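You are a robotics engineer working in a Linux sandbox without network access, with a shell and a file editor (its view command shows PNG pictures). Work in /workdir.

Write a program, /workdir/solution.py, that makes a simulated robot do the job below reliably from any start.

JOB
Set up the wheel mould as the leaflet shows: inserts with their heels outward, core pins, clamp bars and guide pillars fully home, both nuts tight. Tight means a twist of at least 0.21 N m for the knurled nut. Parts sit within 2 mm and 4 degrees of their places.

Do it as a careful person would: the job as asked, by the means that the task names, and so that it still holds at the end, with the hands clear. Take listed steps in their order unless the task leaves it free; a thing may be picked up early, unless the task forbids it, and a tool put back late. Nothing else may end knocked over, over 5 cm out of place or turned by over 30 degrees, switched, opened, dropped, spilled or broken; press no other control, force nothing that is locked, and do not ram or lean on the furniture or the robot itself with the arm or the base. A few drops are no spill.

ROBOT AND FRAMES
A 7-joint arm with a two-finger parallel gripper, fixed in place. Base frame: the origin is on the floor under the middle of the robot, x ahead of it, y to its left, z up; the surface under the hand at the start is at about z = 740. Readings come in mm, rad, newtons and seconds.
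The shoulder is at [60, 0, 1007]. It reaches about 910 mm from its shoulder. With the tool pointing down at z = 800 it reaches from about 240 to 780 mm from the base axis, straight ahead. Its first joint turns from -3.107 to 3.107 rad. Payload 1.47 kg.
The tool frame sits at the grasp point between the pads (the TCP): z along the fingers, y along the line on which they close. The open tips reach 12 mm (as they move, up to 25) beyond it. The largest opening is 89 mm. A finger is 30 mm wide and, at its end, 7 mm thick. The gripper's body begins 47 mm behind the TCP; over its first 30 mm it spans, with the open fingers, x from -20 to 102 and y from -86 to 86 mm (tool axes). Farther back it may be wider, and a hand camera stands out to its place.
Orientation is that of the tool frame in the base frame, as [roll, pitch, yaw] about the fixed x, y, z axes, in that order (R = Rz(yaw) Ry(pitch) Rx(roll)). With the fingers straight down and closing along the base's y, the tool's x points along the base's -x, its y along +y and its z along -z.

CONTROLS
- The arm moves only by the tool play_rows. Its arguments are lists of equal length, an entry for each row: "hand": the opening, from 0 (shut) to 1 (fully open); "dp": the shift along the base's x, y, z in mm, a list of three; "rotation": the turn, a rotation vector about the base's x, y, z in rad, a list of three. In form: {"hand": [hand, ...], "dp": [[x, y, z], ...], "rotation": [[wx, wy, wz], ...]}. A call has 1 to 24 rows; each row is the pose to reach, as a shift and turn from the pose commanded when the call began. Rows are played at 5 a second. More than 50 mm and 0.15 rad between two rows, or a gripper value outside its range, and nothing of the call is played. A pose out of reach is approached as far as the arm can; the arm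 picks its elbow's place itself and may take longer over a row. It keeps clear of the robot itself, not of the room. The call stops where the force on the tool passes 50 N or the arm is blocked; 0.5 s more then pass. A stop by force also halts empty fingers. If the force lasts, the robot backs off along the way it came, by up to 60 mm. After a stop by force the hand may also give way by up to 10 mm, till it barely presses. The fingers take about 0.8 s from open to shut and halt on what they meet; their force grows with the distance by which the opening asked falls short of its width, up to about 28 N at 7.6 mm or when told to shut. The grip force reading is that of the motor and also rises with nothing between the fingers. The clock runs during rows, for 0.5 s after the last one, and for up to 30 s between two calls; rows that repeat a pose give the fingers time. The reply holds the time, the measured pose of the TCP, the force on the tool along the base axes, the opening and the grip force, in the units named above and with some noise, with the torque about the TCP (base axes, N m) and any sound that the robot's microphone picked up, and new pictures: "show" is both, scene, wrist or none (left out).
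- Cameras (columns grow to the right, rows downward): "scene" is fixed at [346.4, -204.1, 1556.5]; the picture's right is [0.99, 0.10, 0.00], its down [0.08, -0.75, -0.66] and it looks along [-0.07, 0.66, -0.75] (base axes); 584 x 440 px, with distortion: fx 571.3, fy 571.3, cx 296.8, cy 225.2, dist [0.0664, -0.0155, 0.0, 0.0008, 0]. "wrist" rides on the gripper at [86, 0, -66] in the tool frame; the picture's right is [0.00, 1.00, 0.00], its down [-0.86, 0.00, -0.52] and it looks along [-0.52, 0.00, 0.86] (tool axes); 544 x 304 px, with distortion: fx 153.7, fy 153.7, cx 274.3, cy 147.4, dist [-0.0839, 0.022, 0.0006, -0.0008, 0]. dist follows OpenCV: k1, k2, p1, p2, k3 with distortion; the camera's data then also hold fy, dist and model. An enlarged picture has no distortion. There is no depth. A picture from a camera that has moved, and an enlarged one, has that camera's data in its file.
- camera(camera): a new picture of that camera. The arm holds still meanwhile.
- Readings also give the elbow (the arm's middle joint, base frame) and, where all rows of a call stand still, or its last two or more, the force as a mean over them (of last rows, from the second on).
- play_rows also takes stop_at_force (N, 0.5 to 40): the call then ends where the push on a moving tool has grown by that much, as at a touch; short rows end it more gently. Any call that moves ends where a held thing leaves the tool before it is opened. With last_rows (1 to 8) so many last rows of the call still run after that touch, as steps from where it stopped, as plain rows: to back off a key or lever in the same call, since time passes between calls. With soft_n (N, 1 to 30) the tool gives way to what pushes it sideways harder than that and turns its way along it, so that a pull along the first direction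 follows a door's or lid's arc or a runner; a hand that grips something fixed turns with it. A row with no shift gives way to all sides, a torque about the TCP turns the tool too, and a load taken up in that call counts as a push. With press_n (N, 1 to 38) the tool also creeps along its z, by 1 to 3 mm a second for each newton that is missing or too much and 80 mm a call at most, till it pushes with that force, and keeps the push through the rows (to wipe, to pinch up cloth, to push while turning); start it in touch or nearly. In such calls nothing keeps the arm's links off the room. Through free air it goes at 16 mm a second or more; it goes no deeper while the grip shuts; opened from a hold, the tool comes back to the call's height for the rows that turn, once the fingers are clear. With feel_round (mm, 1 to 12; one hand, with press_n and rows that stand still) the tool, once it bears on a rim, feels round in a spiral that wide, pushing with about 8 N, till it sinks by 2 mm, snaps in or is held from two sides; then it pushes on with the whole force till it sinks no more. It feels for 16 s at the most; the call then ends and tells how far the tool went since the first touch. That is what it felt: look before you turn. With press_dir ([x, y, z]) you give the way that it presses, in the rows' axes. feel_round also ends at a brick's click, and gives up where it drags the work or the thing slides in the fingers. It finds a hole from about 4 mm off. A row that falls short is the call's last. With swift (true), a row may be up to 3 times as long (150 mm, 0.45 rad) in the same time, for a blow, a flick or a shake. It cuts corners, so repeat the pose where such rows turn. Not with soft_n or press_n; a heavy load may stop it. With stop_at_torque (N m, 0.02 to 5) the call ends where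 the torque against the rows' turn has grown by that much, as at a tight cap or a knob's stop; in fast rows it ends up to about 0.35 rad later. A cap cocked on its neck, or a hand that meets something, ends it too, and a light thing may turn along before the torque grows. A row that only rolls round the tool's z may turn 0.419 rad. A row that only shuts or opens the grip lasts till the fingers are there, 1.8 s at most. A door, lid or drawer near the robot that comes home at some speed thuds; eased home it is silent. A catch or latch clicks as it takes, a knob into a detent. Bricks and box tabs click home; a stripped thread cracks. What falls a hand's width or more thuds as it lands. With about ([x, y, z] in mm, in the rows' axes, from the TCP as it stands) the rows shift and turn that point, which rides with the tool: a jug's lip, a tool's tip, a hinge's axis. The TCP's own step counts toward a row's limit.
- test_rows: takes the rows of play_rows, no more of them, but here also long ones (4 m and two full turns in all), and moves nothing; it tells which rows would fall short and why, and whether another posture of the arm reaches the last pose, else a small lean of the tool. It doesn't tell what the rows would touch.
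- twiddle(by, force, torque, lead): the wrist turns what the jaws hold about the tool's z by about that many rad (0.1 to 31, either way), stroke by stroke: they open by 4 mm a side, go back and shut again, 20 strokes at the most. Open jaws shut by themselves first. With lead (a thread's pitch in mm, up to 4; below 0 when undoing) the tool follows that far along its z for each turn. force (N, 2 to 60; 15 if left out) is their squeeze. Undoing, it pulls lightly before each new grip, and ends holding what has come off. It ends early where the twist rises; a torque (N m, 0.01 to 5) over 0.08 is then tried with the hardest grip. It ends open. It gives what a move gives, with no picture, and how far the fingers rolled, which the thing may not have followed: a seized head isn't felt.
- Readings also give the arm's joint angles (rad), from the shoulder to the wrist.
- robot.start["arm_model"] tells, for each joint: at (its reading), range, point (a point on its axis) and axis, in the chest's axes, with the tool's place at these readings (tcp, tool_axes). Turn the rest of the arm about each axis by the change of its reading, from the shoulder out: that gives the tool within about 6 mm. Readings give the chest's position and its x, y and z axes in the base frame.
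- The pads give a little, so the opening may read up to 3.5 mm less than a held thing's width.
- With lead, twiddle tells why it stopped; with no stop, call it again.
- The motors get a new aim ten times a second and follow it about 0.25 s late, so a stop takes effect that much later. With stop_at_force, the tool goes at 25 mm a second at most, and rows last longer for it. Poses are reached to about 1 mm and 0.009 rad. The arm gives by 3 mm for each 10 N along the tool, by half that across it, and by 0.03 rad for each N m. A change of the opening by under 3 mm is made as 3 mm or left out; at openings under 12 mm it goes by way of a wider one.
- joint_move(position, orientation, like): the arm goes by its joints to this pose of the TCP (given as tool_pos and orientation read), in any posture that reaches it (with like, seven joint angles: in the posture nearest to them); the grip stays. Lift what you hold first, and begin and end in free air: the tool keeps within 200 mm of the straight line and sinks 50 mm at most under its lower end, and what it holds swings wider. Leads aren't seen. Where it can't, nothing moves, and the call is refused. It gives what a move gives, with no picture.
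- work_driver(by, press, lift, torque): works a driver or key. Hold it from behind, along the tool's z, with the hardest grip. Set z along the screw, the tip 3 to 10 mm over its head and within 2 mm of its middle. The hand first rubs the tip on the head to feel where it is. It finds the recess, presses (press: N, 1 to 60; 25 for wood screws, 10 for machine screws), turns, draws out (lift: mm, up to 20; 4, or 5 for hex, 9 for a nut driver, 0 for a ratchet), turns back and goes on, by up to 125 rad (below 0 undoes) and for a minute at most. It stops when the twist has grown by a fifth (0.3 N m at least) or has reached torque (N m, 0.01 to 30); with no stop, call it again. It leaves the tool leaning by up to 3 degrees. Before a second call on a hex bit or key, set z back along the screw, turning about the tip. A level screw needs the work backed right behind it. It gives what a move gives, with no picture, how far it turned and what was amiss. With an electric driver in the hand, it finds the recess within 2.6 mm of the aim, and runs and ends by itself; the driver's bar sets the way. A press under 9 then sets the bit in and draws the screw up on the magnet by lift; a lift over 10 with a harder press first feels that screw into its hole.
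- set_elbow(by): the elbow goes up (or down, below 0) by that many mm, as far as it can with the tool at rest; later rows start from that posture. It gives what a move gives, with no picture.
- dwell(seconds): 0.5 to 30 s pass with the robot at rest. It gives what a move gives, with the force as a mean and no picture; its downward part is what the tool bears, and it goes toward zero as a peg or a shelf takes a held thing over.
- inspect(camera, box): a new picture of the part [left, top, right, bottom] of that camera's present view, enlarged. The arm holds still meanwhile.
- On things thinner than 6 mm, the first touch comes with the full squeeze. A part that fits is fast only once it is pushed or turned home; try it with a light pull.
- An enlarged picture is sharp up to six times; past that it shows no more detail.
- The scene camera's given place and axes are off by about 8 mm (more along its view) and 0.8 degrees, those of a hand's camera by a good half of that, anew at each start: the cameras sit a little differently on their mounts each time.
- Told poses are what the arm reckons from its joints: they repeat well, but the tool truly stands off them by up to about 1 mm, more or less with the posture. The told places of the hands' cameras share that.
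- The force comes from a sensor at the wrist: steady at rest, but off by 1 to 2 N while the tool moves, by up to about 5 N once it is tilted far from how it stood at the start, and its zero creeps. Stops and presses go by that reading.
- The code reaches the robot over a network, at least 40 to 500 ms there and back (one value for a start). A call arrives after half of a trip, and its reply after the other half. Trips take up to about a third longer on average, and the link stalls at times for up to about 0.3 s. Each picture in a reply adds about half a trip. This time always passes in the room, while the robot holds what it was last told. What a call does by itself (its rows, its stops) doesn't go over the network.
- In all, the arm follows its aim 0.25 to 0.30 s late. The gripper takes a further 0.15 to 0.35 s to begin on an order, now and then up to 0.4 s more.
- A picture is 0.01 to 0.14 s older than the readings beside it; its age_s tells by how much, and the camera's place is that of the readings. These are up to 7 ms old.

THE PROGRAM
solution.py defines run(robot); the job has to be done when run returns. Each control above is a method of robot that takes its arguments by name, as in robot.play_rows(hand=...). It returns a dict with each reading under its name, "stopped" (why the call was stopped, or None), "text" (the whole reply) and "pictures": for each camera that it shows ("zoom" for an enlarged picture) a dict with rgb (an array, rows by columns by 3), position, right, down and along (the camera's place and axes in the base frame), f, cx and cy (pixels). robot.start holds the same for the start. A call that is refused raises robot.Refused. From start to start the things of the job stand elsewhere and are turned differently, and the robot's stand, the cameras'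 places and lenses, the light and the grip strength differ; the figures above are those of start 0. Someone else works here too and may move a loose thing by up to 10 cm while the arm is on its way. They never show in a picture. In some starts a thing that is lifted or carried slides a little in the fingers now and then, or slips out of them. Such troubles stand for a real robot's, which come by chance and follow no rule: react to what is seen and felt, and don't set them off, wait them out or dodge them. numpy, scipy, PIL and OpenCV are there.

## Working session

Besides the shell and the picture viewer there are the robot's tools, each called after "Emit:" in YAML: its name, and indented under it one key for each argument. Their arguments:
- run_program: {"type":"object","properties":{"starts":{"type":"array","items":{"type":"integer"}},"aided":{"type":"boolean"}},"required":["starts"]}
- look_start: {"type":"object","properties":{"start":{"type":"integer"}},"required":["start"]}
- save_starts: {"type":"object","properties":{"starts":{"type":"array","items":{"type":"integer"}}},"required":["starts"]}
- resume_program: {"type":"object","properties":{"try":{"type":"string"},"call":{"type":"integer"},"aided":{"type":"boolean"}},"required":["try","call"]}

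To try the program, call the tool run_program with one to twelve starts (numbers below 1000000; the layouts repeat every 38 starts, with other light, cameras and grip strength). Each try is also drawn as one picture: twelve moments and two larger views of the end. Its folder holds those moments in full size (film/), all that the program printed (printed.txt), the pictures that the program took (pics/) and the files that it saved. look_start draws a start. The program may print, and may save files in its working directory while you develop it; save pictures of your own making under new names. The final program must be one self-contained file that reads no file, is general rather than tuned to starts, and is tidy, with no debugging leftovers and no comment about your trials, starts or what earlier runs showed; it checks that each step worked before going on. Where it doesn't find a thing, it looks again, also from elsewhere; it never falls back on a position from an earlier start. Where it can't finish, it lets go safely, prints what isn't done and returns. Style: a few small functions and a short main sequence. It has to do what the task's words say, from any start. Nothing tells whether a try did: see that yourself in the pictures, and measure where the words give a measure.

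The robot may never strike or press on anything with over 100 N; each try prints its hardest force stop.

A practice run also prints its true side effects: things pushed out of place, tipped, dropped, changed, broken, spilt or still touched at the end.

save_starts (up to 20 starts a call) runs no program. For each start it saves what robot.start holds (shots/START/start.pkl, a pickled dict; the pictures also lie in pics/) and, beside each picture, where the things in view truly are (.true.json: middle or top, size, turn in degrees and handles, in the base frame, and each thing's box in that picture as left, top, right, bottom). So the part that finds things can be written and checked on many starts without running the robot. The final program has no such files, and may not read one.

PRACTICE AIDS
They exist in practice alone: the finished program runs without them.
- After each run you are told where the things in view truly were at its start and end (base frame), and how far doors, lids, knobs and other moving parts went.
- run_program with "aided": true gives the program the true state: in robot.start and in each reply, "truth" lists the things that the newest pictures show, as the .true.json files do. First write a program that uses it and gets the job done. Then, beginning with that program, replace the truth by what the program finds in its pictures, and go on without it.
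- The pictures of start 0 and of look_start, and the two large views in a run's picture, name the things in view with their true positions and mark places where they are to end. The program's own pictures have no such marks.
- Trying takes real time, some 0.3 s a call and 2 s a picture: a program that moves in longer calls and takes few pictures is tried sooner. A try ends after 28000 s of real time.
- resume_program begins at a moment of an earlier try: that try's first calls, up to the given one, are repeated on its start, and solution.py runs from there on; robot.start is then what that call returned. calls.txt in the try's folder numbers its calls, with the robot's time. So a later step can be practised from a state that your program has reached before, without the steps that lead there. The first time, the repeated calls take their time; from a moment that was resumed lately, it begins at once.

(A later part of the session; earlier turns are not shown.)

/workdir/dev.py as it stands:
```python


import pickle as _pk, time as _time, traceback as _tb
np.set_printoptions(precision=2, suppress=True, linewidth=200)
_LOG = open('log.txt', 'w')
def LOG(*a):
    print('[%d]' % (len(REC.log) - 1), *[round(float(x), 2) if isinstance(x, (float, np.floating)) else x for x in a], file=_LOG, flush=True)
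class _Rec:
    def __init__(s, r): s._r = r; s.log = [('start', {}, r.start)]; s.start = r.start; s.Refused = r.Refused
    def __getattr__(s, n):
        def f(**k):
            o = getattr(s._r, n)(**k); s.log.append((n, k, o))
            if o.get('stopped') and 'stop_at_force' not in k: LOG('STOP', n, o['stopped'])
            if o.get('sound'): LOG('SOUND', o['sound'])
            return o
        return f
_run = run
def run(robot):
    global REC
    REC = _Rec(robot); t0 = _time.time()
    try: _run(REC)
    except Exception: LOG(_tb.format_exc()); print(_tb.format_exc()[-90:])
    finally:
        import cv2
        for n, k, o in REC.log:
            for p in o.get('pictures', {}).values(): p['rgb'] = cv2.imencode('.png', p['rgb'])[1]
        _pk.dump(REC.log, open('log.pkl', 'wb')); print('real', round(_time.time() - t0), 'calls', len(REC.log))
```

```bash
cd /workdir && cat b.sh && wc -l src/* && cat src/a_shapes.py src/b_vision.py
```

```text
cd /workdir && cat src/*.py dev.py > solution.py && python3 -m py_compile solution.py && wc -l solution.py
  249 src/a_shapes.py
  204 src/b_vision.py
  146 src/c_arm.py
  154 src/d_bench.py
   91 src/e_plan.py
  142 src/f_job.py
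  986 total
"""Sets up the wheel mould: inserts, core pins, clamp bars, nuts, guide pillars.

Lengths are in mm and poses are 4 x 4 matrices in the base frame. A part's own
frame has its origin on its top face, on the axis of its hole, with z up.
"""
from dataclasses import dataclass
from itertools import combinations, cycle, product

import cv2
import numpy as np
from numpy.linalg import inv, norm
from scipy.optimize import least_squares
from scipy.spatial.transform import Rotation

PI = np.pi
TABLE = 740.0       # height of the bench top
CLEAR = 824.0       # height at which a thing passes over all parts
LOOKOUT = 900.0     # height of the TCP for a look at a part and its neighbours


# ---------------------------------------------------------------- geometry

def frame(at=(0, 0, 0), turn=(0, 0, 0)):
    pose = np.eye(4)
    pose[:3, :3] = Rotation.from_rotvec(turn).as_matrix()
    pose[:3, 3] = at
    return pose


def flat(x, y, z, yaw=0.0):
    return frame((x, y, z), (0, 0, yaw))


def raised(pose, by):
    return flat(0, 0, by) @ pose


def at_height(pose, z):
    return raised(pose, z - pose[2, 3])


def apply(pose, points):
    return np.asarray(points, float) @ pose[:3, :3].T + pose[:3, 3]


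def rotvec(pose):
    return Rotation.from_matrix(pose[:3, :3]).as_rotvec()


def yaw_of(pose):
    return np.arctan2(-pose[0, 1], pose[1, 1])


def tilt_of(pose):
    return np.arccos(np.clip(pose[2, 2], -1, 1))


def apart(a, b):
    return norm(a[:2, 3] - b[:2, 3])


def wrap(angle):
    return (angle + PI) % (2 * PI) - PI


def around(pose, x, y, z=(0,)):
    """The corners of a box about a pose."""
    return apply(pose, [(a, b, c) for a in (-x, x) for b in (-y, y) for c in z])


def line(a, b, step=2.5):
    """Edge samples: rows of point and tangent."""
    a, b = np.array(a, float), np.array(b, float)
    count = max(2, int(norm(b - a) / step))
    share = (np.arange(count)[:, None] + 1) / (count + 1)
    return np.hstack([a + (b - a) * share, np.tile((b - a) / norm(b - a), (count, 1))])


def chain(corners, z, step=2.5):
    return np.vstack([line((*a, z), (*b, z), step) for a, b in zip(corners, corners[1:])])


def rect(x0, x1, y0, y1, z, step=2.5):
    return chain([(x0, y0), (x1, y0), (x1, y1), (x0, y1), (x0, y0)], z, step)


def ring(x, y, z, radius, count=24):
    t = np.arange(count) * 2 * PI / count
    cos, sin, nil = np.cos(t), np.sin(t), np.zeros(count)
    return np.stack([x + radius * cos, y + radius * sin, z + nil, -sin, cos, nil], 1)


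def block(x0, x1, y0, y1, z0, z1, corner=0.0):
    """A solid: its pose, its half sizes and the radius of its upright corners."""
    low, high = np.array([x0, y0, z0], float), np.array([x1, y1, z1], float)
    return frame((low + high) / 2), abs(high - low) / 2, corner


def post(x, y, radius, z0, z1):
    return block(x - radius, x + radius, y - radius, y + radius, z0, z1, radius)


def moved(pose, solids):
    return [(pose @ at, half, corner) for at, half, corner in solids]


def distance(solids, points):
    """Signed distance from each point to the nearest solid."""
    nearest = np.full(points.shape[:-1], 1e3)
    for at, half, corner in solids:
        out = abs((points - at[:3, 3]) @ at[:3, :3]) - half + (corner, corner, 0)
        x, y, z = out[..., 0], out[..., 1], out[..., 2]
        side = np.hypot(x.clip(0), y.clip(0)) + np.maximum(x, y).clip(None, 0) - corner
        nearest = np.minimum(
            nearest, np.hypot(side.clip(0), z.clip(0)) + np.maximum(side, z).clip(None, 0))
    return nearest


def skin(solids):
    """Points spread over the faces of block-shaped solids."""
    points = []
    for at, half, _ in solids:
        step = max(6, half.min() / 1.5)
        axes = [np.linspace(-h, h, int(2 * h / step) + 2) for h in half]
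        grid = np.stack(np.meshgrid(*axes), -1).reshape(-1, 3)
        points.append(apply(at, grid[(abs(grid) >= half - 1e-6).any(1)]))
    return np.vstack(points)


# ---------------------------------------------------------------- the things

@dataclass(eq=False)
class Kind:
    name: str
    height: float
    edges: np.ndarray       # those at z = 0 outline the top face
    solids: list
    patch: np.ndarray = None  # points of the top face at which the colour is read
    colour: callable = None   # test of red, green and blue, relative to the bench top
    period: float = 0.0     # turn after which the top face looks alike; 0 if round
    grain: float = 1.0      # mm per pixel of the search
    width: float = 0.0      # between the fingers
    depth: float = 0.0      # of the fingertips below the top face
    seats: tuple = ()       # poses in the bolster's frame
    entry: float = 0.0      # height over its seat at which the part first meets it
    twins: tuple = (np.eye(4),)     # turns after which its outline is the same


def both_ends(*seats):
    return tuple(flat(0, 0, 0, turn) @ seat for seat in seats for turn in (0, PI))


def bolster_edges():
    edges = [rect(-99.9, 99.9, -61.7, 61.7, 0, 5), rect(-7.7, 7.7, -44.9, 44.9, 12.8, 5),
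             ring(0, 0, 12.8, 4.4, 12)]
    for s in (1, -1):
        edges += [ring(85.1 * s, 44.2 * s, 0, 7.95), ring(60 * s, 0, 26.7, 2.85, 10)]
        edges += [chain([(10 * s, 8.4 * t), (50.5 * s, 8.4 * t), (50.5 * s, 45.6 * t),
                         (10 * s, 45.6 * t)], 0, 4) for t in (1, -1)]
    return np.vstack(edges)


def insert_edges():
    h = 17.75
    return np.vstack(
        [rect(-h, h, -h, h, 0), ring(0, 0, 0, 14.1, 36), ring(0, 0, -4.7, 4.05, 12),
         line((-17.5, 1.25, 0), (-14.3, 1.25, 0), 1), line((-17.5, -1.25, 0), (-14.3, -1.25, 0), 1),
         chain([(h, -h), (23.8, -h), (23.8, h), (h, h)], -12), rect(-h, 23.8, -h, h, -26, 5)])


def steel(r, g, b):
    return g > 0.45 and r < 1.15 * g and b > 1.03 * g


BOLSTER = Kind(
    "bolster", 27.2, bolster_edges(),
    [block(-100, 100, -61.7, 61.7, -27.2, 0), block(-7.7, 7.7, -45, 45, 0, 12.8),
     post(60, 0, 4, 0, 26.7), post(-60, 0, 4, 0, 26.7), post(60, -38, 3, 0, 9.5),
     post(-60, 38, 3, 0, 9.5)],
    rect(-90, 90, -55, 55, 0, 20), lambda r, g, b: g > 0.25 and b > g, period=PI, grain=2.5)
HOLDER = Kind(
    "pin holder", 20, np.vstack([rect(-36, 36, -36, 36, 0, 4)] + [
        ring(x, y, 0, 4.6, 12) for x in (-18, 18) for y in (-18, 18)]),
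    [block(-36, 36, -36, 36, -20, 0)],
    ring(0, 0, 0, 10), lambda r, g, b: r > 1.15 * g > 1.2 * b, period=PI / 2, grain=2)
LEAFLET = Kind("leaflet", 0, rect(-210, 210, 0, 297, 0, 10), [block(-230, 230, 0, 305, -240, 0)])
INSERT = Kind(
    "insert", 26, insert_edges(),
    [block(-17.75, 17.75, -17.75, 17.75, -26, 0), block(17, 23.8, -17.75, 17.75, -26, -12)],
    ring(0, 0, 0, 16), lambda r, g, b: r > 1.08 * g and 0.55 * g < b < 0.95 * g, period=PI / 2, grain=1.2,
    width=35.6, depth=10, seats=both_ends(flat(26.1, 27, 12.8), flat(26.1, -27, 12.8)), entry=26,
    twins=tuple(flat(0, 0, 0, k * PI / 2) for k in range(4)))
PIN = Kind(
    "core pin", 30, ring(0, 0, 0, 6.03, 40),
    [post(0, 0, 7, -15, 0), post(0, 0, 4, -30, -15)],
    ring(0, 0, 0, 3), steel, grain=0.7,
    width=14, depth=8, seats=both_ends(flat(26.1, 27, 23.2), flat(26.1, -27, 23.2)), entry=15)
BAR = Kind(
    "clamp bar", 12, np.vstack([rect(-15.5, 9.8, -49.8, 49.8, 0, 4), ring(0, 0, 0, 4.7),
                                ring(0, -38, 0, 3.45, 20)]),
    [block(-15.5, 9.8, -49.8, 49.8, -12, 0)],
    rect(-11, -7, -40, 40, 0, 10), lambda r, g, b: g < 0.7 and b > 1.03 * g, period=2 * PI,
    grain=1.6, width=25.4, depth=6, seats=both_ends(flat(60, 0, 12.8)), entry=26,
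    twins=(np.eye(4), flat(-5.7, 0, 0, PI)))
NUT = Kind(
    "knurled nut", 14, np.vstack([ring(0, 0, 0, 13.3, 41), ring(0, 0, 0, 4.15, 30)]),
    [post(0, 0, 13.8, -14, 0)],
    ring(0, 0, 0, 9), lambda r, g, b: b < 0.64 * g and r < 1.5 * g, grain=1,
    width=27.3, depth=9, seats=both_ends(flat(60, 0, 26.8)), entry=14)
PILLAR = Kind(
    "guide pillar", 70, ring(0, 0, 0, 6.8, 40),
    [post(0, 0, 8, -70, 0)],
    ring(0, 0, 0, 3.5), steel, grain=0.7,
    width=16, depth=22, seats=both_ends(flat(85.1, 44.2, 46.9)), entry=23)
STEPS = (INSERT, PIN, BAR, NUT, PILLAR)


@dataclass(eq=False)
class Thing:
    kind: Kind
    pose: np.ndarray
    score: float = 1.0      # share of its edges that the pictures bear out

    def solids(self):
        return moved(self.pose, self.kind.solids)

    def bounds(self, margin=8):
        return around(self.pose, *abs(self.kind.edges[:, :2]).max(0) + margin, z=(0, -self.kind.height))


SHOULDER = np.array([60.0, 0.0, 1007.0])
FULL_OPENING = 88.8


def tip_length(opening):
    """How far the fingertips reach beyond the TCP; the fingers swing on 55 mm links."""
    return np.sqrt(55 ** 2 - (opening / 2 - 8.9) ** 2) - 30.6


def hand_solids(opening):
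    tip, gap = tip_length(opening), opening / 2
    solids = [block(-22, 22, -50, 50, -77, -47), block(-40, 40, -60, 60, -150, -77),
              block(70, 104, -20, 20, -85, -47), block(-80, -40, -25, 25, -150, -90)]
    for s in (1, -1):
        solids += [block(-15, 15, s * gap, s * (gap + 7), tip - 8, tip),
                   block(-15, 15, s * gap, s * (gap + 12.5), tip - 43, tip - 8),
                   block(-23, 23, s * gap, s * (gap + 24), tip - 55, tip - 43),
                   block(-23, 23, s * min(gap, 20), s * max(gap + 44, 58), -77, tip - 55)]
    return solids


# ---------------------------------------------------------------- seeing

class View:
    """A picture and its camera. `mount` corrects the camera's told pose, `blind` hides."""

    def __init__(self, picture, mount=np.eye(4), blind=()):
        self.told = np.eye(4)
        self.told[:3] = np.transpose([picture[k] for k in ("right", "down", "along", "position")])
        self.pose, self.blind = self.told @ mount, list(blind)
        self.f, self.centre = picture["f"], np.array([picture["cx"], picture["cy"]])
        self.dist = picture.get("dist", (0, 0))
        self.rgb = picture["rgb"]
        self.image = cv2.GaussianBlur(self.rgb.astype(np.float32), (0, 0), 0.7)
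        self.size = np.array(self.rgb.shape[1::-1])

    def project(self, points):
        local = (points - self.pose[:3, 3]) @ self.pose[:3, :3]
        ray = local[..., :2] / local[..., 2:].clip(1)
        r2 = (ray ** 2).sum(-1, keepdims=True).clip(None, 4)
        return ray * (1 + self.dist[0] * r2 + self.dist[1] * r2 ** 2) * self.f + self.centre

    def rays(self, pixels):
        lens = np.array([[self.f, 0, self.centre[0]], [0, self.f, self.centre[1]], [0, 0, 1]])
        local = cv2.undistortPoints(np.reshape(pixels, (-1, 1, 2)), lens, np.r_[self.dist[:2], 0.0, 0])
        rays = np.insert(local[:, 0], 2, 1, axis=1) @ self.pose[:3, :3].T
        return rays / norm(rays, axis=1, keepdims=True)

    def inside(self, pixels):
        return ((pixels > 3) & (pixels < self.size - 4)).all(-1)

    def sample(self, pixels):
        return cv2.remap(self.image, pixels.clip(-9, 9999).astype(np.float32), None,
                         cv2.INTER_LINEAR, borderMode=cv2.BORDER_REPLICATE)

    def sees(self, points, solids=()):
        rays = self.pose[:3, 3] - points
        length = norm(rays, axis=1, keepdims=True)
        rays, shown = rays / length, self.inside(self.project(points))
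        near = points[:, None] + rays[:, None] * np.geomspace(2, 70, 18)[:, None]
        far = points[:, None] + rays[:, None] * (length - np.arange(45, 150, 4)).clip(2)[..., None]
        return shown & (distance(solids, near).min(1) > -0.3) & (distance(self.blind, far).min(1) > 0)

    def edges_near(self, pixels, normals, reach):
        """Offset along each normal to the nearest clear edge, NaN where there is none."""
        steps = np.arange(-reach - 1.5, reach + 1.6, 0.5)
        across = pixels[:, None] + normals[:, None] * steps[:, None]
        along = (normals[:, ::-1] * (1.5, -1.5))[:, None]
        profile = sum(self.sample(across + k * along) for k in (-1, 0, 1)) / 3
        slope = norm(profile[:, 2:] - profile[:, :-2], axis=2)
        before, here, after, steps = slope[:, :-2], slope[:, 1:-1], slope[:, 2:], steps[2:-2]
        peak = (here >= before) & (here > after) & (here > 3.5)
        merit = peak * np.sqrt(here.clip(None, 30)) * np.exp(-(steps / reach) ** 2)
        best = np.arange(len(pixels)), merit.argmax(1)
        bend = (before - 2 * here + after)[best].clip(None, -1e-6)
        return np.where(peak[best], steps[best[1]] + 0.25 * (before - after)[best] / bend, np.nan)

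    def match(self, edges, pose, reach):
        """Pairs model edges with picture edges at most `reach` mm away."""
        points = apply(pose, edges[:, :3])
        pixels = self.project(points)
        tangents = self.project(points + 0.1 * edges[:, 3:] @ pose[:3, :3].T) - pixels
        normals = tangents[:, ::-1] * (1, -1) / norm(tangents, axis=1, keepdims=True).clip(1e-9)
        scale = self.f / norm(pose[:3, 3] - self.pose[:3, 3])
        return pixels, normals, self.edges_near(pixels, normals, max(2.0, reach * scale))

    def colour(self, points):
        return np.median(self.sample(self.project(points[None, :, :3]))[0], axis=0)


def shifted(pose, by):
    return pose @ frame(by[:3], by[3:6])


def fit(kind, pose, views, spread, others=(), reaches=(3, 1.5, 0.7), mount=None):
    """Lays a kind's edges on those of the views, starting from `pose`.

    `spread` tells how far the pose may be off, as shifts and turns in its own axes. With
    `mount`, the spread of the camera's seat on the hand, the views' cameras are fitted too.
    """
    spread = np.concatenate([spread, () if mount is None else mount])
    cameras, x = [view.pose for view in views], np.zeros(len(spread))

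    def place(x):
        if mount is not None:
            for view, camera in zip(views, cameras):
                view.pose = shifted(camera, (x * spread)[6:])
        return shifted(pose, x * spread)

    def misses(x):
        at = place(x)
        return np.concatenate([((view.project(apply(at, points)) - pixels) * normals).sum(1)
                               for view, points, pixels, normals in pairs])

    solids = moved(pose, kind.solids) + list(others)
    shown = [(view, kind.edges[view.sees(apply(pose, kind.edges[:, :3]), solids)]) for view in views]
    total = sum(len(edges) for _, edges in shown)
    if total < 0.3 * len(kind.edges):
        return Thing(kind, pose, 0.0)
    for reach in reaches:
        pairs = []
        for view, edges in shown:
            if len(edges):
                pixels, normals, off = view.match(edges, place(x), reach)
                ok = ~np.isnan(off)
                pairs.append((view, edges[ok, :3], (pixels + normals * off[:, None])[ok], normals[ok]))
        slopes = np.stack([(misses(x + 1e-3 * e) - misses(x)) / 1e-3 for e in np.eye(len(x))], 1)
        miss = misses(x)
        if len(miss) < 8:
            return Thing(kind, pose, 0.0)
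        for _ in range(8):
            noise = max(0.35, 1.5 * np.median(abs(miss)))
            weighted = slopes.T / (noise ** 2 + miss ** 2) / 4
            step = -np.linalg.solve(weighted @ slopes + np.eye(len(x)), weighted @ miss + x)
            x, miss = x + step, miss + slopes @ step
    tolerance = np.concatenate([
        np.full(len(points), max(0.8, 0.3 * view.f / norm(pose[:3, 3] - view.pose[:3, 3])))
        for view, points, _, _ in pairs])
    return Thing(kind, place(x), (abs(miss) < tolerance).sum() / total)


def edge_field(view, corner, shape, z, grain):
    """The view's edge directions, as doubled angles, in a level plane."""
    rows, columns = np.indices(shape) * grain
    pixels = view.project(np.stack([corner[0] + columns, corner[1] + rows, z + 0 * rows], -1))
    image = cv2.GaussianBlur(view.sample(pixels), (0, 0), 0.7)
    slope = cv2.Sobel(image, cv2.CV_32F, 1, 0) + 1j * cv2.Sobel(image, cv2.CV_32F, 0, 1)
    field = (slope ** 2).sum(-1) * view.inside(pixels)
    return (field / (abs(field) + 30 ** 2)).astype(np.complex64)


def likely_places(kind, view, z, centre, span, count):
    """Poses near `centre` at which the outline of the kind's top face shows best."""
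    grain, top = kind.grain, kind.edges[kind.edges[:, 2] == 0]
    corner, shape = np.array(centre[:2]) - span, (int(2 * span / grain),) * 2
    field = edge_field(view, corner, shape, z, grain)
    half = int(norm(top[:, :2], axis=1).max() / grain) + 2
    yaws = np.linspace(0, kind.period, max(1, int(kind.period * half / 2.5)), endpoint=False)
    best, best_yaw = np.zeros(shape, np.float32), np.zeros(shape)
    for yaw in yaws:
        spots = (top[:, 0] + 1j * top[:, 1]) * np.exp(1j * yaw) / grain
        kernel = np.zeros((2 * half + 1,) * 2, complex)
        np.add.at(kernel, (np.rint(spots.imag).astype(int) + half, np.rint(spots.real).astype(int) + half),
                  -((top[:, 3] + 1j * top[:, 4]) * np.exp(1j * yaw)) ** 2 / len(top))
        score = sum(cv2.filter2D(part(field), -1, part(kernel), borderType=cv2.BORDER_CONSTANT)
                    for part in (np.real, np.imag))
        best_yaw[score > best] = yaw
        best = np.maximum(best, score)
    peaks = np.argwhere((best == cv2.dilate(best, np.ones((9, 9)))) & (best > 0.25))
    peaks = sorted(map(tuple, peaks), key=lambda peak: -best[peak])[:count]
    return [Thing(kind, flat(*(corner + np.array(peak[::-1]) * grain), z, best_yaw[peak]), best[peak])
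            for peak in peaks]


def refit(thing, view, others=(), slack=3.0):
    """The thing, standing upright as before, laid on its edges in the view."""
    spread = (slack, slack, 0, 0, 0, 0.05 if thing.kind.period else 0)
    return fit(thing.kind, thing.pose, [view], spread, others, (slack, slack / 2, 0.7))


def best_twin(thing, view, others=()):
    return max((refit(Thing(thing.kind, thing.pose @ twin), view, others) for twin in thing.kind.twins),
               key=lambda twin: twin.score)


def feature_points(views):
    """Points in space that show in two of the views."""
    sift, seen, points = cv2.SIFT_create(contrastThreshold=0.015), [], [np.zeros((0, 3))]
    for view in views:
        marks, looks = sift.detectAndCompute(cv2.cvtColor(view.rgb, cv2.COLOR_RGB2GRAY), None)
        if len(marks) > 2:
            seen.append((view.pose[:3, 3], view.rays([mark.pt for mark in marks]), looks))
    for (a, rays_a, looks_a), (b, rays_b, looks_b) in combinations(seen, 2):
        pairs = [one for one, two in cv2.BFMatcher().knnMatch(looks_a, looks_b, 2)
                 if one.distance < 0.8 * two.distance]
        u, w = rays_a[[pair.queryIdx for pair in pairs]], rays_b[[pair.trainIdx for pair in pairs]]
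        across = np.cross(u, w)
        sine2 = (across ** 2).sum(1).clip(1e-9)
        s, t = ((np.cross(b - a, ray) * across).sum(1) / sine2 for ray in (w, u))
        near, far = a + u * s[:, None], b + w * t[:, None]
        points.append(near[(norm(near - far, axis=1) < 0.008 * s) & (t > 120) & (sine2 > 0.01)])
    return np.vstack(points)


def find_leaflet(views):
    """The leaflet stands in the steep, sloping plane on which most feature points lie."""
    points = feature_points(views)
    points = points[(points[:, 2] > TABLE + 30) & (points[:, 2] < TABLE + 300)]
    if len(points) < 25:
        return None
    trios = points[np.random.default_rng(0).integers(len(points), size=(3, 2000))]
    normals = np.cross(trios[1] - trios[0], trios[2] - trios[0])
    normals /= norm(normals, axis=1, keepdims=True).clip(1e-9)
    on = abs(normals @ points.T - (normals * trios[0]).sum(1, keepdims=True)) < 4
    face = points[on[(on.sum(1) * (abs(abs(normals[:, 2]) - 0.45) < 0.2)).argmax()]]
    normal = np.linalg.svd(face - face.mean(0), full_matrices=False)[2][2]
    normal *= np.sign(normal[2])
    pose = flat(*face.mean(0), np.arctan2(normal[0], -normal[1])) @ frame(turn=(np.arccos(normal[2]), 0, 0))
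    pose = pose @ flat(0, (TABLE - pose[2, 3]) / pose[2, 1], 0)
    left, right = np.percentile(apply(inv(pose), face)[:, 0], (5, 95))
    shifts = np.linspace(right - 210, left + 210, 40)
    return max((fit(LEAFLET, pose @ flat(shift, 0, 0), views, (2, 2, 2, 0.01, 0.01, 0), reaches=(4, 2))
                for shift in shifts), key=lambda found: found.score)
```

```bash
cd /workdir && cat src/c_arm.py src/d_bench.py
```

```text
# ---------------------------------------------------------------- moving

class Trouble(Exception):
    """A step did not work."""


def tool_at(x, y, z, heading, lean=0.0):
    """The tool pointing down with the camera toward `heading`; a lean raises the camera."""
    return flat(x, y, z, heading) @ frame(turn=(PI, 0, 0)) @ frame(turn=(0, lean, 0))


def bearing(pose):
    return np.arctan2(pose[1, 3] - SHOULDER[1], pose[0, 3] - SHOULDER[0])


def roll_of(pose):
    """The last joint's turn: 0 with the camera away from the robot, which it cannot face."""
    return wrap(yaw_of(pose) - PI - bearing(pose))


def reachable(pose):
    offset = pose[:3, 3] - SHOULDER
    along = offset @ pose[:3, 2]
    wrist = np.hypot(along - 247, np.sqrt(offset @ offset - along ** 2) - 76)
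    return wrist < 632 and norm(offset[:2]) > 215 and abs(roll_of(pose)) < 2.85


def drawn_in(pose, by):
    """The pose, moved toward the robot, but no nearer than the arm can work."""
    outward = np.array([np.cos(bearing(pose)), np.sin(bearing(pose)), 0])
    return frame(-outward * min(by, (pose[:3, 3] - SHOULDER) @ outward - 270)) @ pose


def within_reach(pose):
    longest = 76 + np.sqrt(615 ** 2 - (pose[2, 3] + 247 - SHOULDER[2]) ** 2)
    return drawn_in(pose, max(0, norm(pose[:2, 3] - SHOULDER[:2]) - longest))


class Arm:
    def __init__(self, robot):
        self.robot, self.state = robot, robot.start
        self.aim, self.opening = self.pose, robot.start["opening"]
        self.lens = robot.start["pictures"]["wrist"]
        self.camera = inv(self.pose) @ View(self.lens).told
        self.mount = np.eye(4)

    @property
    def pose(self):
        turn = Rotation.from_euler("xyz", self.state["orientation"]).as_rotvec()
        return frame(self.state["tool_pos"], turn)

    def rows(self, poses):
        return dict(hand=[float(np.clip(self.opening / FULL_OPENING, 0, 1))] * len(poses),
                    dp=[(pose[:3, 3] - self.aim[:3, 3]).tolist() for pose in poses],
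                    rotation=[rotvec(pose @ inv(self.aim)).tolist() for pose in poses])

    def play(self, poses, **options):
        """Plays poses as rows; tells why the call stopped, if it did."""
        self.state = self.robot.play_rows(**self.rows(poses), **options)
        self.aim, load = poses[-1], self.state["contact_force"][2]
        if self.state["stopped"] or "press_n" in options:
            self.aim = raised(self.pose, -0.35 * max(0, load - 2))
        elif load < 4:
            error = inv(self.aim) @ self.pose
            share = 0.4 if norm(error[:3, 3]) < 1.2 else 1.0
            self.aim = self.aim @ frame(share * error[:3, 3], share * rotvec(error))
        return self.state["stopped"]

    def path(self, start, goal, step):
        """Poses on the straight way to the goal, turning as the last joint allows."""
        roll = roll_of(start)
        if start is self.aim:
            roll = wrap(roll + self.state["joint angles"][6]) - self.state["joint angles"][6]
        turn = roll_of(goal) - roll + wrap(bearing(goal) - bearing(start))
        rest = rotvec(inv(start) @ flat(0, 0, 0, -turn) @ goal)
        shift = goal[:3, 3] - start[:3, 3]
        count = int(1.3 * max(norm(shift) / step, (abs(turn) + norm(rest)) / 0.145)) + 1
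        shares = np.arange(1, count + 1) / count
        shares -= 0.29 * np.sin(2 * PI * shares) / (2 * PI)
        poses = [flat(0, 0, 0, turn * s) @ start @ frame(turn=rest * s) for s in shares]
        for pose, s in zip(poses, shares):
            pose[:3, 3] = start[:3, 3] + shift * s
        return poses

    def move(self, *goals, step=45, **options):
        for goal in goals:
            poses = self.path(self.aim, goal, step) + [goal] * 2 * (goal is goals[-1])
            for first in range(0, len(poses), 24):
                if stopped := self.play(poses[first:first + 24], **options):
                    return stopped
        return None

    def go(self, *goals, step=45):
        if stopped := self.move(*goals, step=step):
            raise Trouble(f"the arm was {stopped.split(';')[0]}")
        if norm(self.pose[:3, 3] - goals[-1][:3, 3]) > 4:
            raise Trouble("the arm fell short of its aim")

    def swivel(self):
        return abs(wrap(self.state["joint angles"][0] - bearing(self.pose)))

    def raise_elbow(self):
        """Keeps the elbow up, and so the shoulder's joints away from their ends."""
        if self.swivel() > 0.6:
            self.state = self.robot.set_elbow(by=200)
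            LOG('elbow', self.swivel())
        if self.swivel() > 1.1:
            here = self.aim
            clear = at_height(drawn_in(here, norm(here[:2, 3] - SHOULDER[:2]) - 370), TABLE + 250)
            self.move(at_height(here, clear[2, 3]), clear)
            like = [bearing(clear), -0.3, 0, 2.1, 0, 1.2, -roll_of(clear)]
            self.state = self.robot.joint_move(
                position=self.state["tool_pos"], orientation=self.state["orientation"], like=like)
            LOG('joint_move', self.swivel(), np.array(self.state['joint angles']))
            self.aim = self.pose
            self.go(at_height(here, clear[2, 3]), here)

    def close_in(self, goal):
        """Goes down the last 6 mm to the goal in steps that each mend the error left."""
        for height in (4.5, 3, 1.5, 0):
            self.aim = self.pose
            self.go(raised(goal, height))
        self.aim = self.pose

    def grip(self, opening):
        self.opening = opening
        self.play([self.aim] * 2)

    def touch(self, depth, force=4):
        """Goes down by at most `depth`; tells whether something was met."""
        return bool(self.move(raised(self.aim, -depth), step=2.5, stop_at_force=force))

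    def look(self, points=None):
        """A wrist picture, enlarged so that it just takes in the points."""
        blind = moved(self.pose, hand_solids(self.state["opening"])[4:])
        if points is None:
            return View(self.robot.camera(camera="wrist")["pictures"]["wrist"], self.mount, blind)
        whole = View(self.lens)
        whole.pose = self.pose @ self.camera @ self.mount
        pixels = whole.project(np.asarray(points))
        half = np.maximum(np.ptp(pixels, axis=0) / whole.size, 1 / 6).max().clip(0, 1) * whole.size / 2
        middle = ((pixels.min(0) + pixels.max(0)) / 2).clip(half, whole.size - half)
        box = np.concatenate([middle - half, middle + half]).round().astype(int).tolist()
        return View(self.robot.inspect(camera="wrist", box=box)["pictures"]["zoom"], self.mount, blind)


# ---------------------------------------------------------------- knowing the bench

def facing_away(pose):
    """The bolster's pose with its y away from the robot; its two ends are alike."""
    return pose if pose[:2, 1] @ pose[:2, 3] > 0 else pose @ flat(0, 0, 0, PI)


def bolster_in(view, near, span):
    """The bolster as one view shows it, whatever the camera's error."""
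    found = [fit(BOLSTER, facing_away(guess.pose), [view], (8, 8, 8, 0.02, 0.02, 0.05), reaches=(6, 4, 2, 1))
             for guess in likely_places(BOLSTER, view, TABLE + BOLSTER.height, near[:2, 3], span, 3)]
    return max(found, key=lambda thing: thing.score, default=Thing(BOLSTER, near, 0))


def find_bolster(arm):
    """Looks where the first pictures suggest it, then all round."""
    z = TABLE + BOLSTER.height
    hints = [hint for picture in arm.robot.start["pictures"].values()
             for hint in likely_places(BOLSTER, View(picture), z, SHOULDER, 900, 2)]
    stations = [facing_away(hint.pose) for hint in sorted(hints, key=lambda hint: -hint.score)]
    stations += [flat(0, 0, z, bearing(arm.pose) + turn) @ flat(500, 0, 0, -PI / 2)
                 for turn in (0, -0.5, -1, -1.5, 0.5)]
    for station in stations:
        arm.go(within_reach(station @ tool_at(30, -40, 260, PI)))
        found = bolster_in(arm.look(around(station, 200, 150)), station, 300)
        if found.score > 0.55:
            return flat(*found.pose[:2, 3], z, yaw_of(found.pose))
    raise Trouble("the bolster is not to be seen")


def agree(views, home):
    """The bolster's pose and the camera's seat on the hand that suit all views."""
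    spread = np.array([20, 20, 0, 0, 0, 0.1, 5, 5, 5, 0.012, 0.012, 0.012])
    seen = [inv(view.pose) @ bolster_in(view, home, 130).pose for view in views]

    def misses(x):
        corners = around(shifted(home, x * spread), 100, 60)
        return np.concatenate([x] + [(around(shifted(view.told, (x * spread)[6:]) @ pose, 100, 60) - corners).ravel()
                                     for view, pose in zip(views, seen)])

    x = least_squares(misses, np.zeros(12), loss="soft_l1").x * spread
    for view in views:
        view.pose = shifted(view.told, x[6:])
    return fit(BOLSTER, shifted(home, x), views, (8, 8, 0, 0, 0, 0.05), reaches=(3, 2, 1, 0.7), mount=spread[6:])


def calibrate(arm):
    """Finds the bolster, and the seat of the hand's camera from several views of it."""
    for _ in range(3):
        views, home = [], find_bolster(arm)
        for x, y, z, heading in [(30, -40, 180, PI), (-70, 0, 120, 0.75 * PI), (0, -60, 150, PI / 2),
                                 (-20, 30, 110, 0), (0, -60, 130, -PI / 4)]:
            arm.go(within_reach(home @ tool_at(x, y, z, heading)))
            views.append(arm.look(around(home, 115, 75)))
        bolster = agree(views, home)
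        if bolster.score > 0.72:
            arm.mount = inv(views[0].told) @ views[0].pose
            return bolster, views
    raise Trouble("the views of the bolster do not agree")


class Bench:
    """What is known of the things on the bench."""

    def __init__(self, arm):
        self.arm, self.loose, self.filled, self.leaflet = arm, [], [], []
        self.stands = cycle([(-60, 230), (-110, 200), (0, 210)])
        self.bolster, views = calibrate(arm)
        self.survey(views)

    def seated(self):
        return [Thing(kind, self.bolster.pose @ kind.seats[index]) for kind, index in self.filled]

    def vacant(self, kind):
        return [index for index in range(len(kind.seats)) if (kind, index) not in self.filled]

    def solids(self, but=None):
        things = [self.bolster] + self.seated() + self.loose
        return self.leaflet + [solid for thing in things if thing is not but for solid in thing.solids()]

    def travel(self, goal, hang=25):
        """Goes up, across and to the goal, off the leaflet; the load hangs so far below the TCP."""
        arm = self.arm
        if arm.aim[2, 3] < CLEAR + hang - 1:
            arm.go(at_height(arm.aim, CLEAR + hang))
        arm.raise_elbow()
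        over, hand = at_height(goal, max(CLEAR + hang, goal[2, 3])), skin(hand_solids(arm.opening))
        ways = [[over]] + [[drawn_in(arm.aim, by), drawn_in(over, by), over] for by in (70, 150, 250)]

        def gap(way):
            poses = [pose for a, b in zip([arm.aim] + way, way) for pose in arm.path(a, b, 45)]
            return min(20, distance(self.leaflet, np.vstack([apply(pose, hand) for pose in poses])).min())

        arm.go(*max(ways, key=lambda way: gap(way) // 4))
        arm.raise_elbow()
        if over[2, 3] > goal[2, 3] + 0.1:
            arm.go(goal)

    def check_bolster(self, held=()):
        """Fits the bolster anew from where the hand is."""
        view = self.arm.look(around(self.bolster.pose, 105, 67))
        others = self.solids(but=self.bolster) + list(held)
        found = refit(self.bolster, view, others)
        LOG('bolster', found.score, (inv(self.bolster.pose) @ found.pose)[:2, 3])
        if found.score < 0.5:
            raise Trouble("the bolster is not where it was")
        self.bolster = found

    def survey(self, earlier=()):
        """Looks over the bench from several places and lists the loose things."""
        views, tiles, (side, height) = list(earlier), [], next(self.stands)
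        home = self.bolster.pose
        for x, heading in [(-290, 0), (-110, 0), (50, 0), (210, 0), (230, PI), (60, PI), (-110, PI), (-270, PI)]:
            self.travel(within_reach(home @ tool_at(x, side, height, heading)))
            tiles.append(self.arm.look(around(home @ flat(x, 0, -15), 135, 215)))
            if not self.leaflet:
                views.append(self.arm.look())
        if not self.leaflet and (leaflet := find_leaflet(views + tiles)):
            self.leaflet = leaflet.solids()
        self.tint = np.median(np.vstack([tile.rgb.reshape(-1, 3) for tile in tiles]), axis=0)
        self.loose = self.pick_out(tiles)

    def has_colour(self, thing, view):
        return thing.kind.colour(*view.colour(apply(thing.pose, thing.kind.patch[:, :3])) / self.tint)

    def pick_out(self, views):
        """The things that all views bear out best, no more of a kind than are still loose."""
        guesses, taken, chosen = [], self.leaflet + self.bolster.solids(), []
        wanted = {kind: len(self.vacant(kind)) for kind in STEPS} | {HOLDER: 1}
        for view in views:
            for kind in filter(wanted.get, wanted):
                middle = view.pose[:3, 3] + 330 * view.pose[:3, 2]
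                guesses += [best_twin(guess, view)
                            for guess in likely_places(kind, view, TABLE + kind.height, middle, 300, 40)
                            if guess.score > 0.35 and not overlaps(guess, taken) and self.has_colour(guess, view)]
        rated = []
        for guess in sorted(guesses, key=lambda guess: -guess.score):
            if guess.score > 0.5 and not overlaps(guess, taken) and not any(
                    other.kind is guess.kind and apart(other.pose, guess.pose) < 5 for other in rated):
                scores = sorted(refit(guess, view, taken).score for view in views)
                rated.append(Thing(guess.kind, guess.pose, np.mean(scores[-2:])))
        for thing in sorted(rated, key=lambda thing: -thing.score):
            if thing.score > 0.6 and wanted[thing.kind] and not overlaps(thing, taken):
                wanted[thing.kind] -= 1
                taken += thing.solids()
                chosen.append(thing)
        return chosen


def overlaps(thing, solids):
    foot = apply(at_height(thing.pose, TABLE + 6), thing.kind.edges[:, :3] * (1, 1, 0))
    return distance(solids, foot).min() < -1
```

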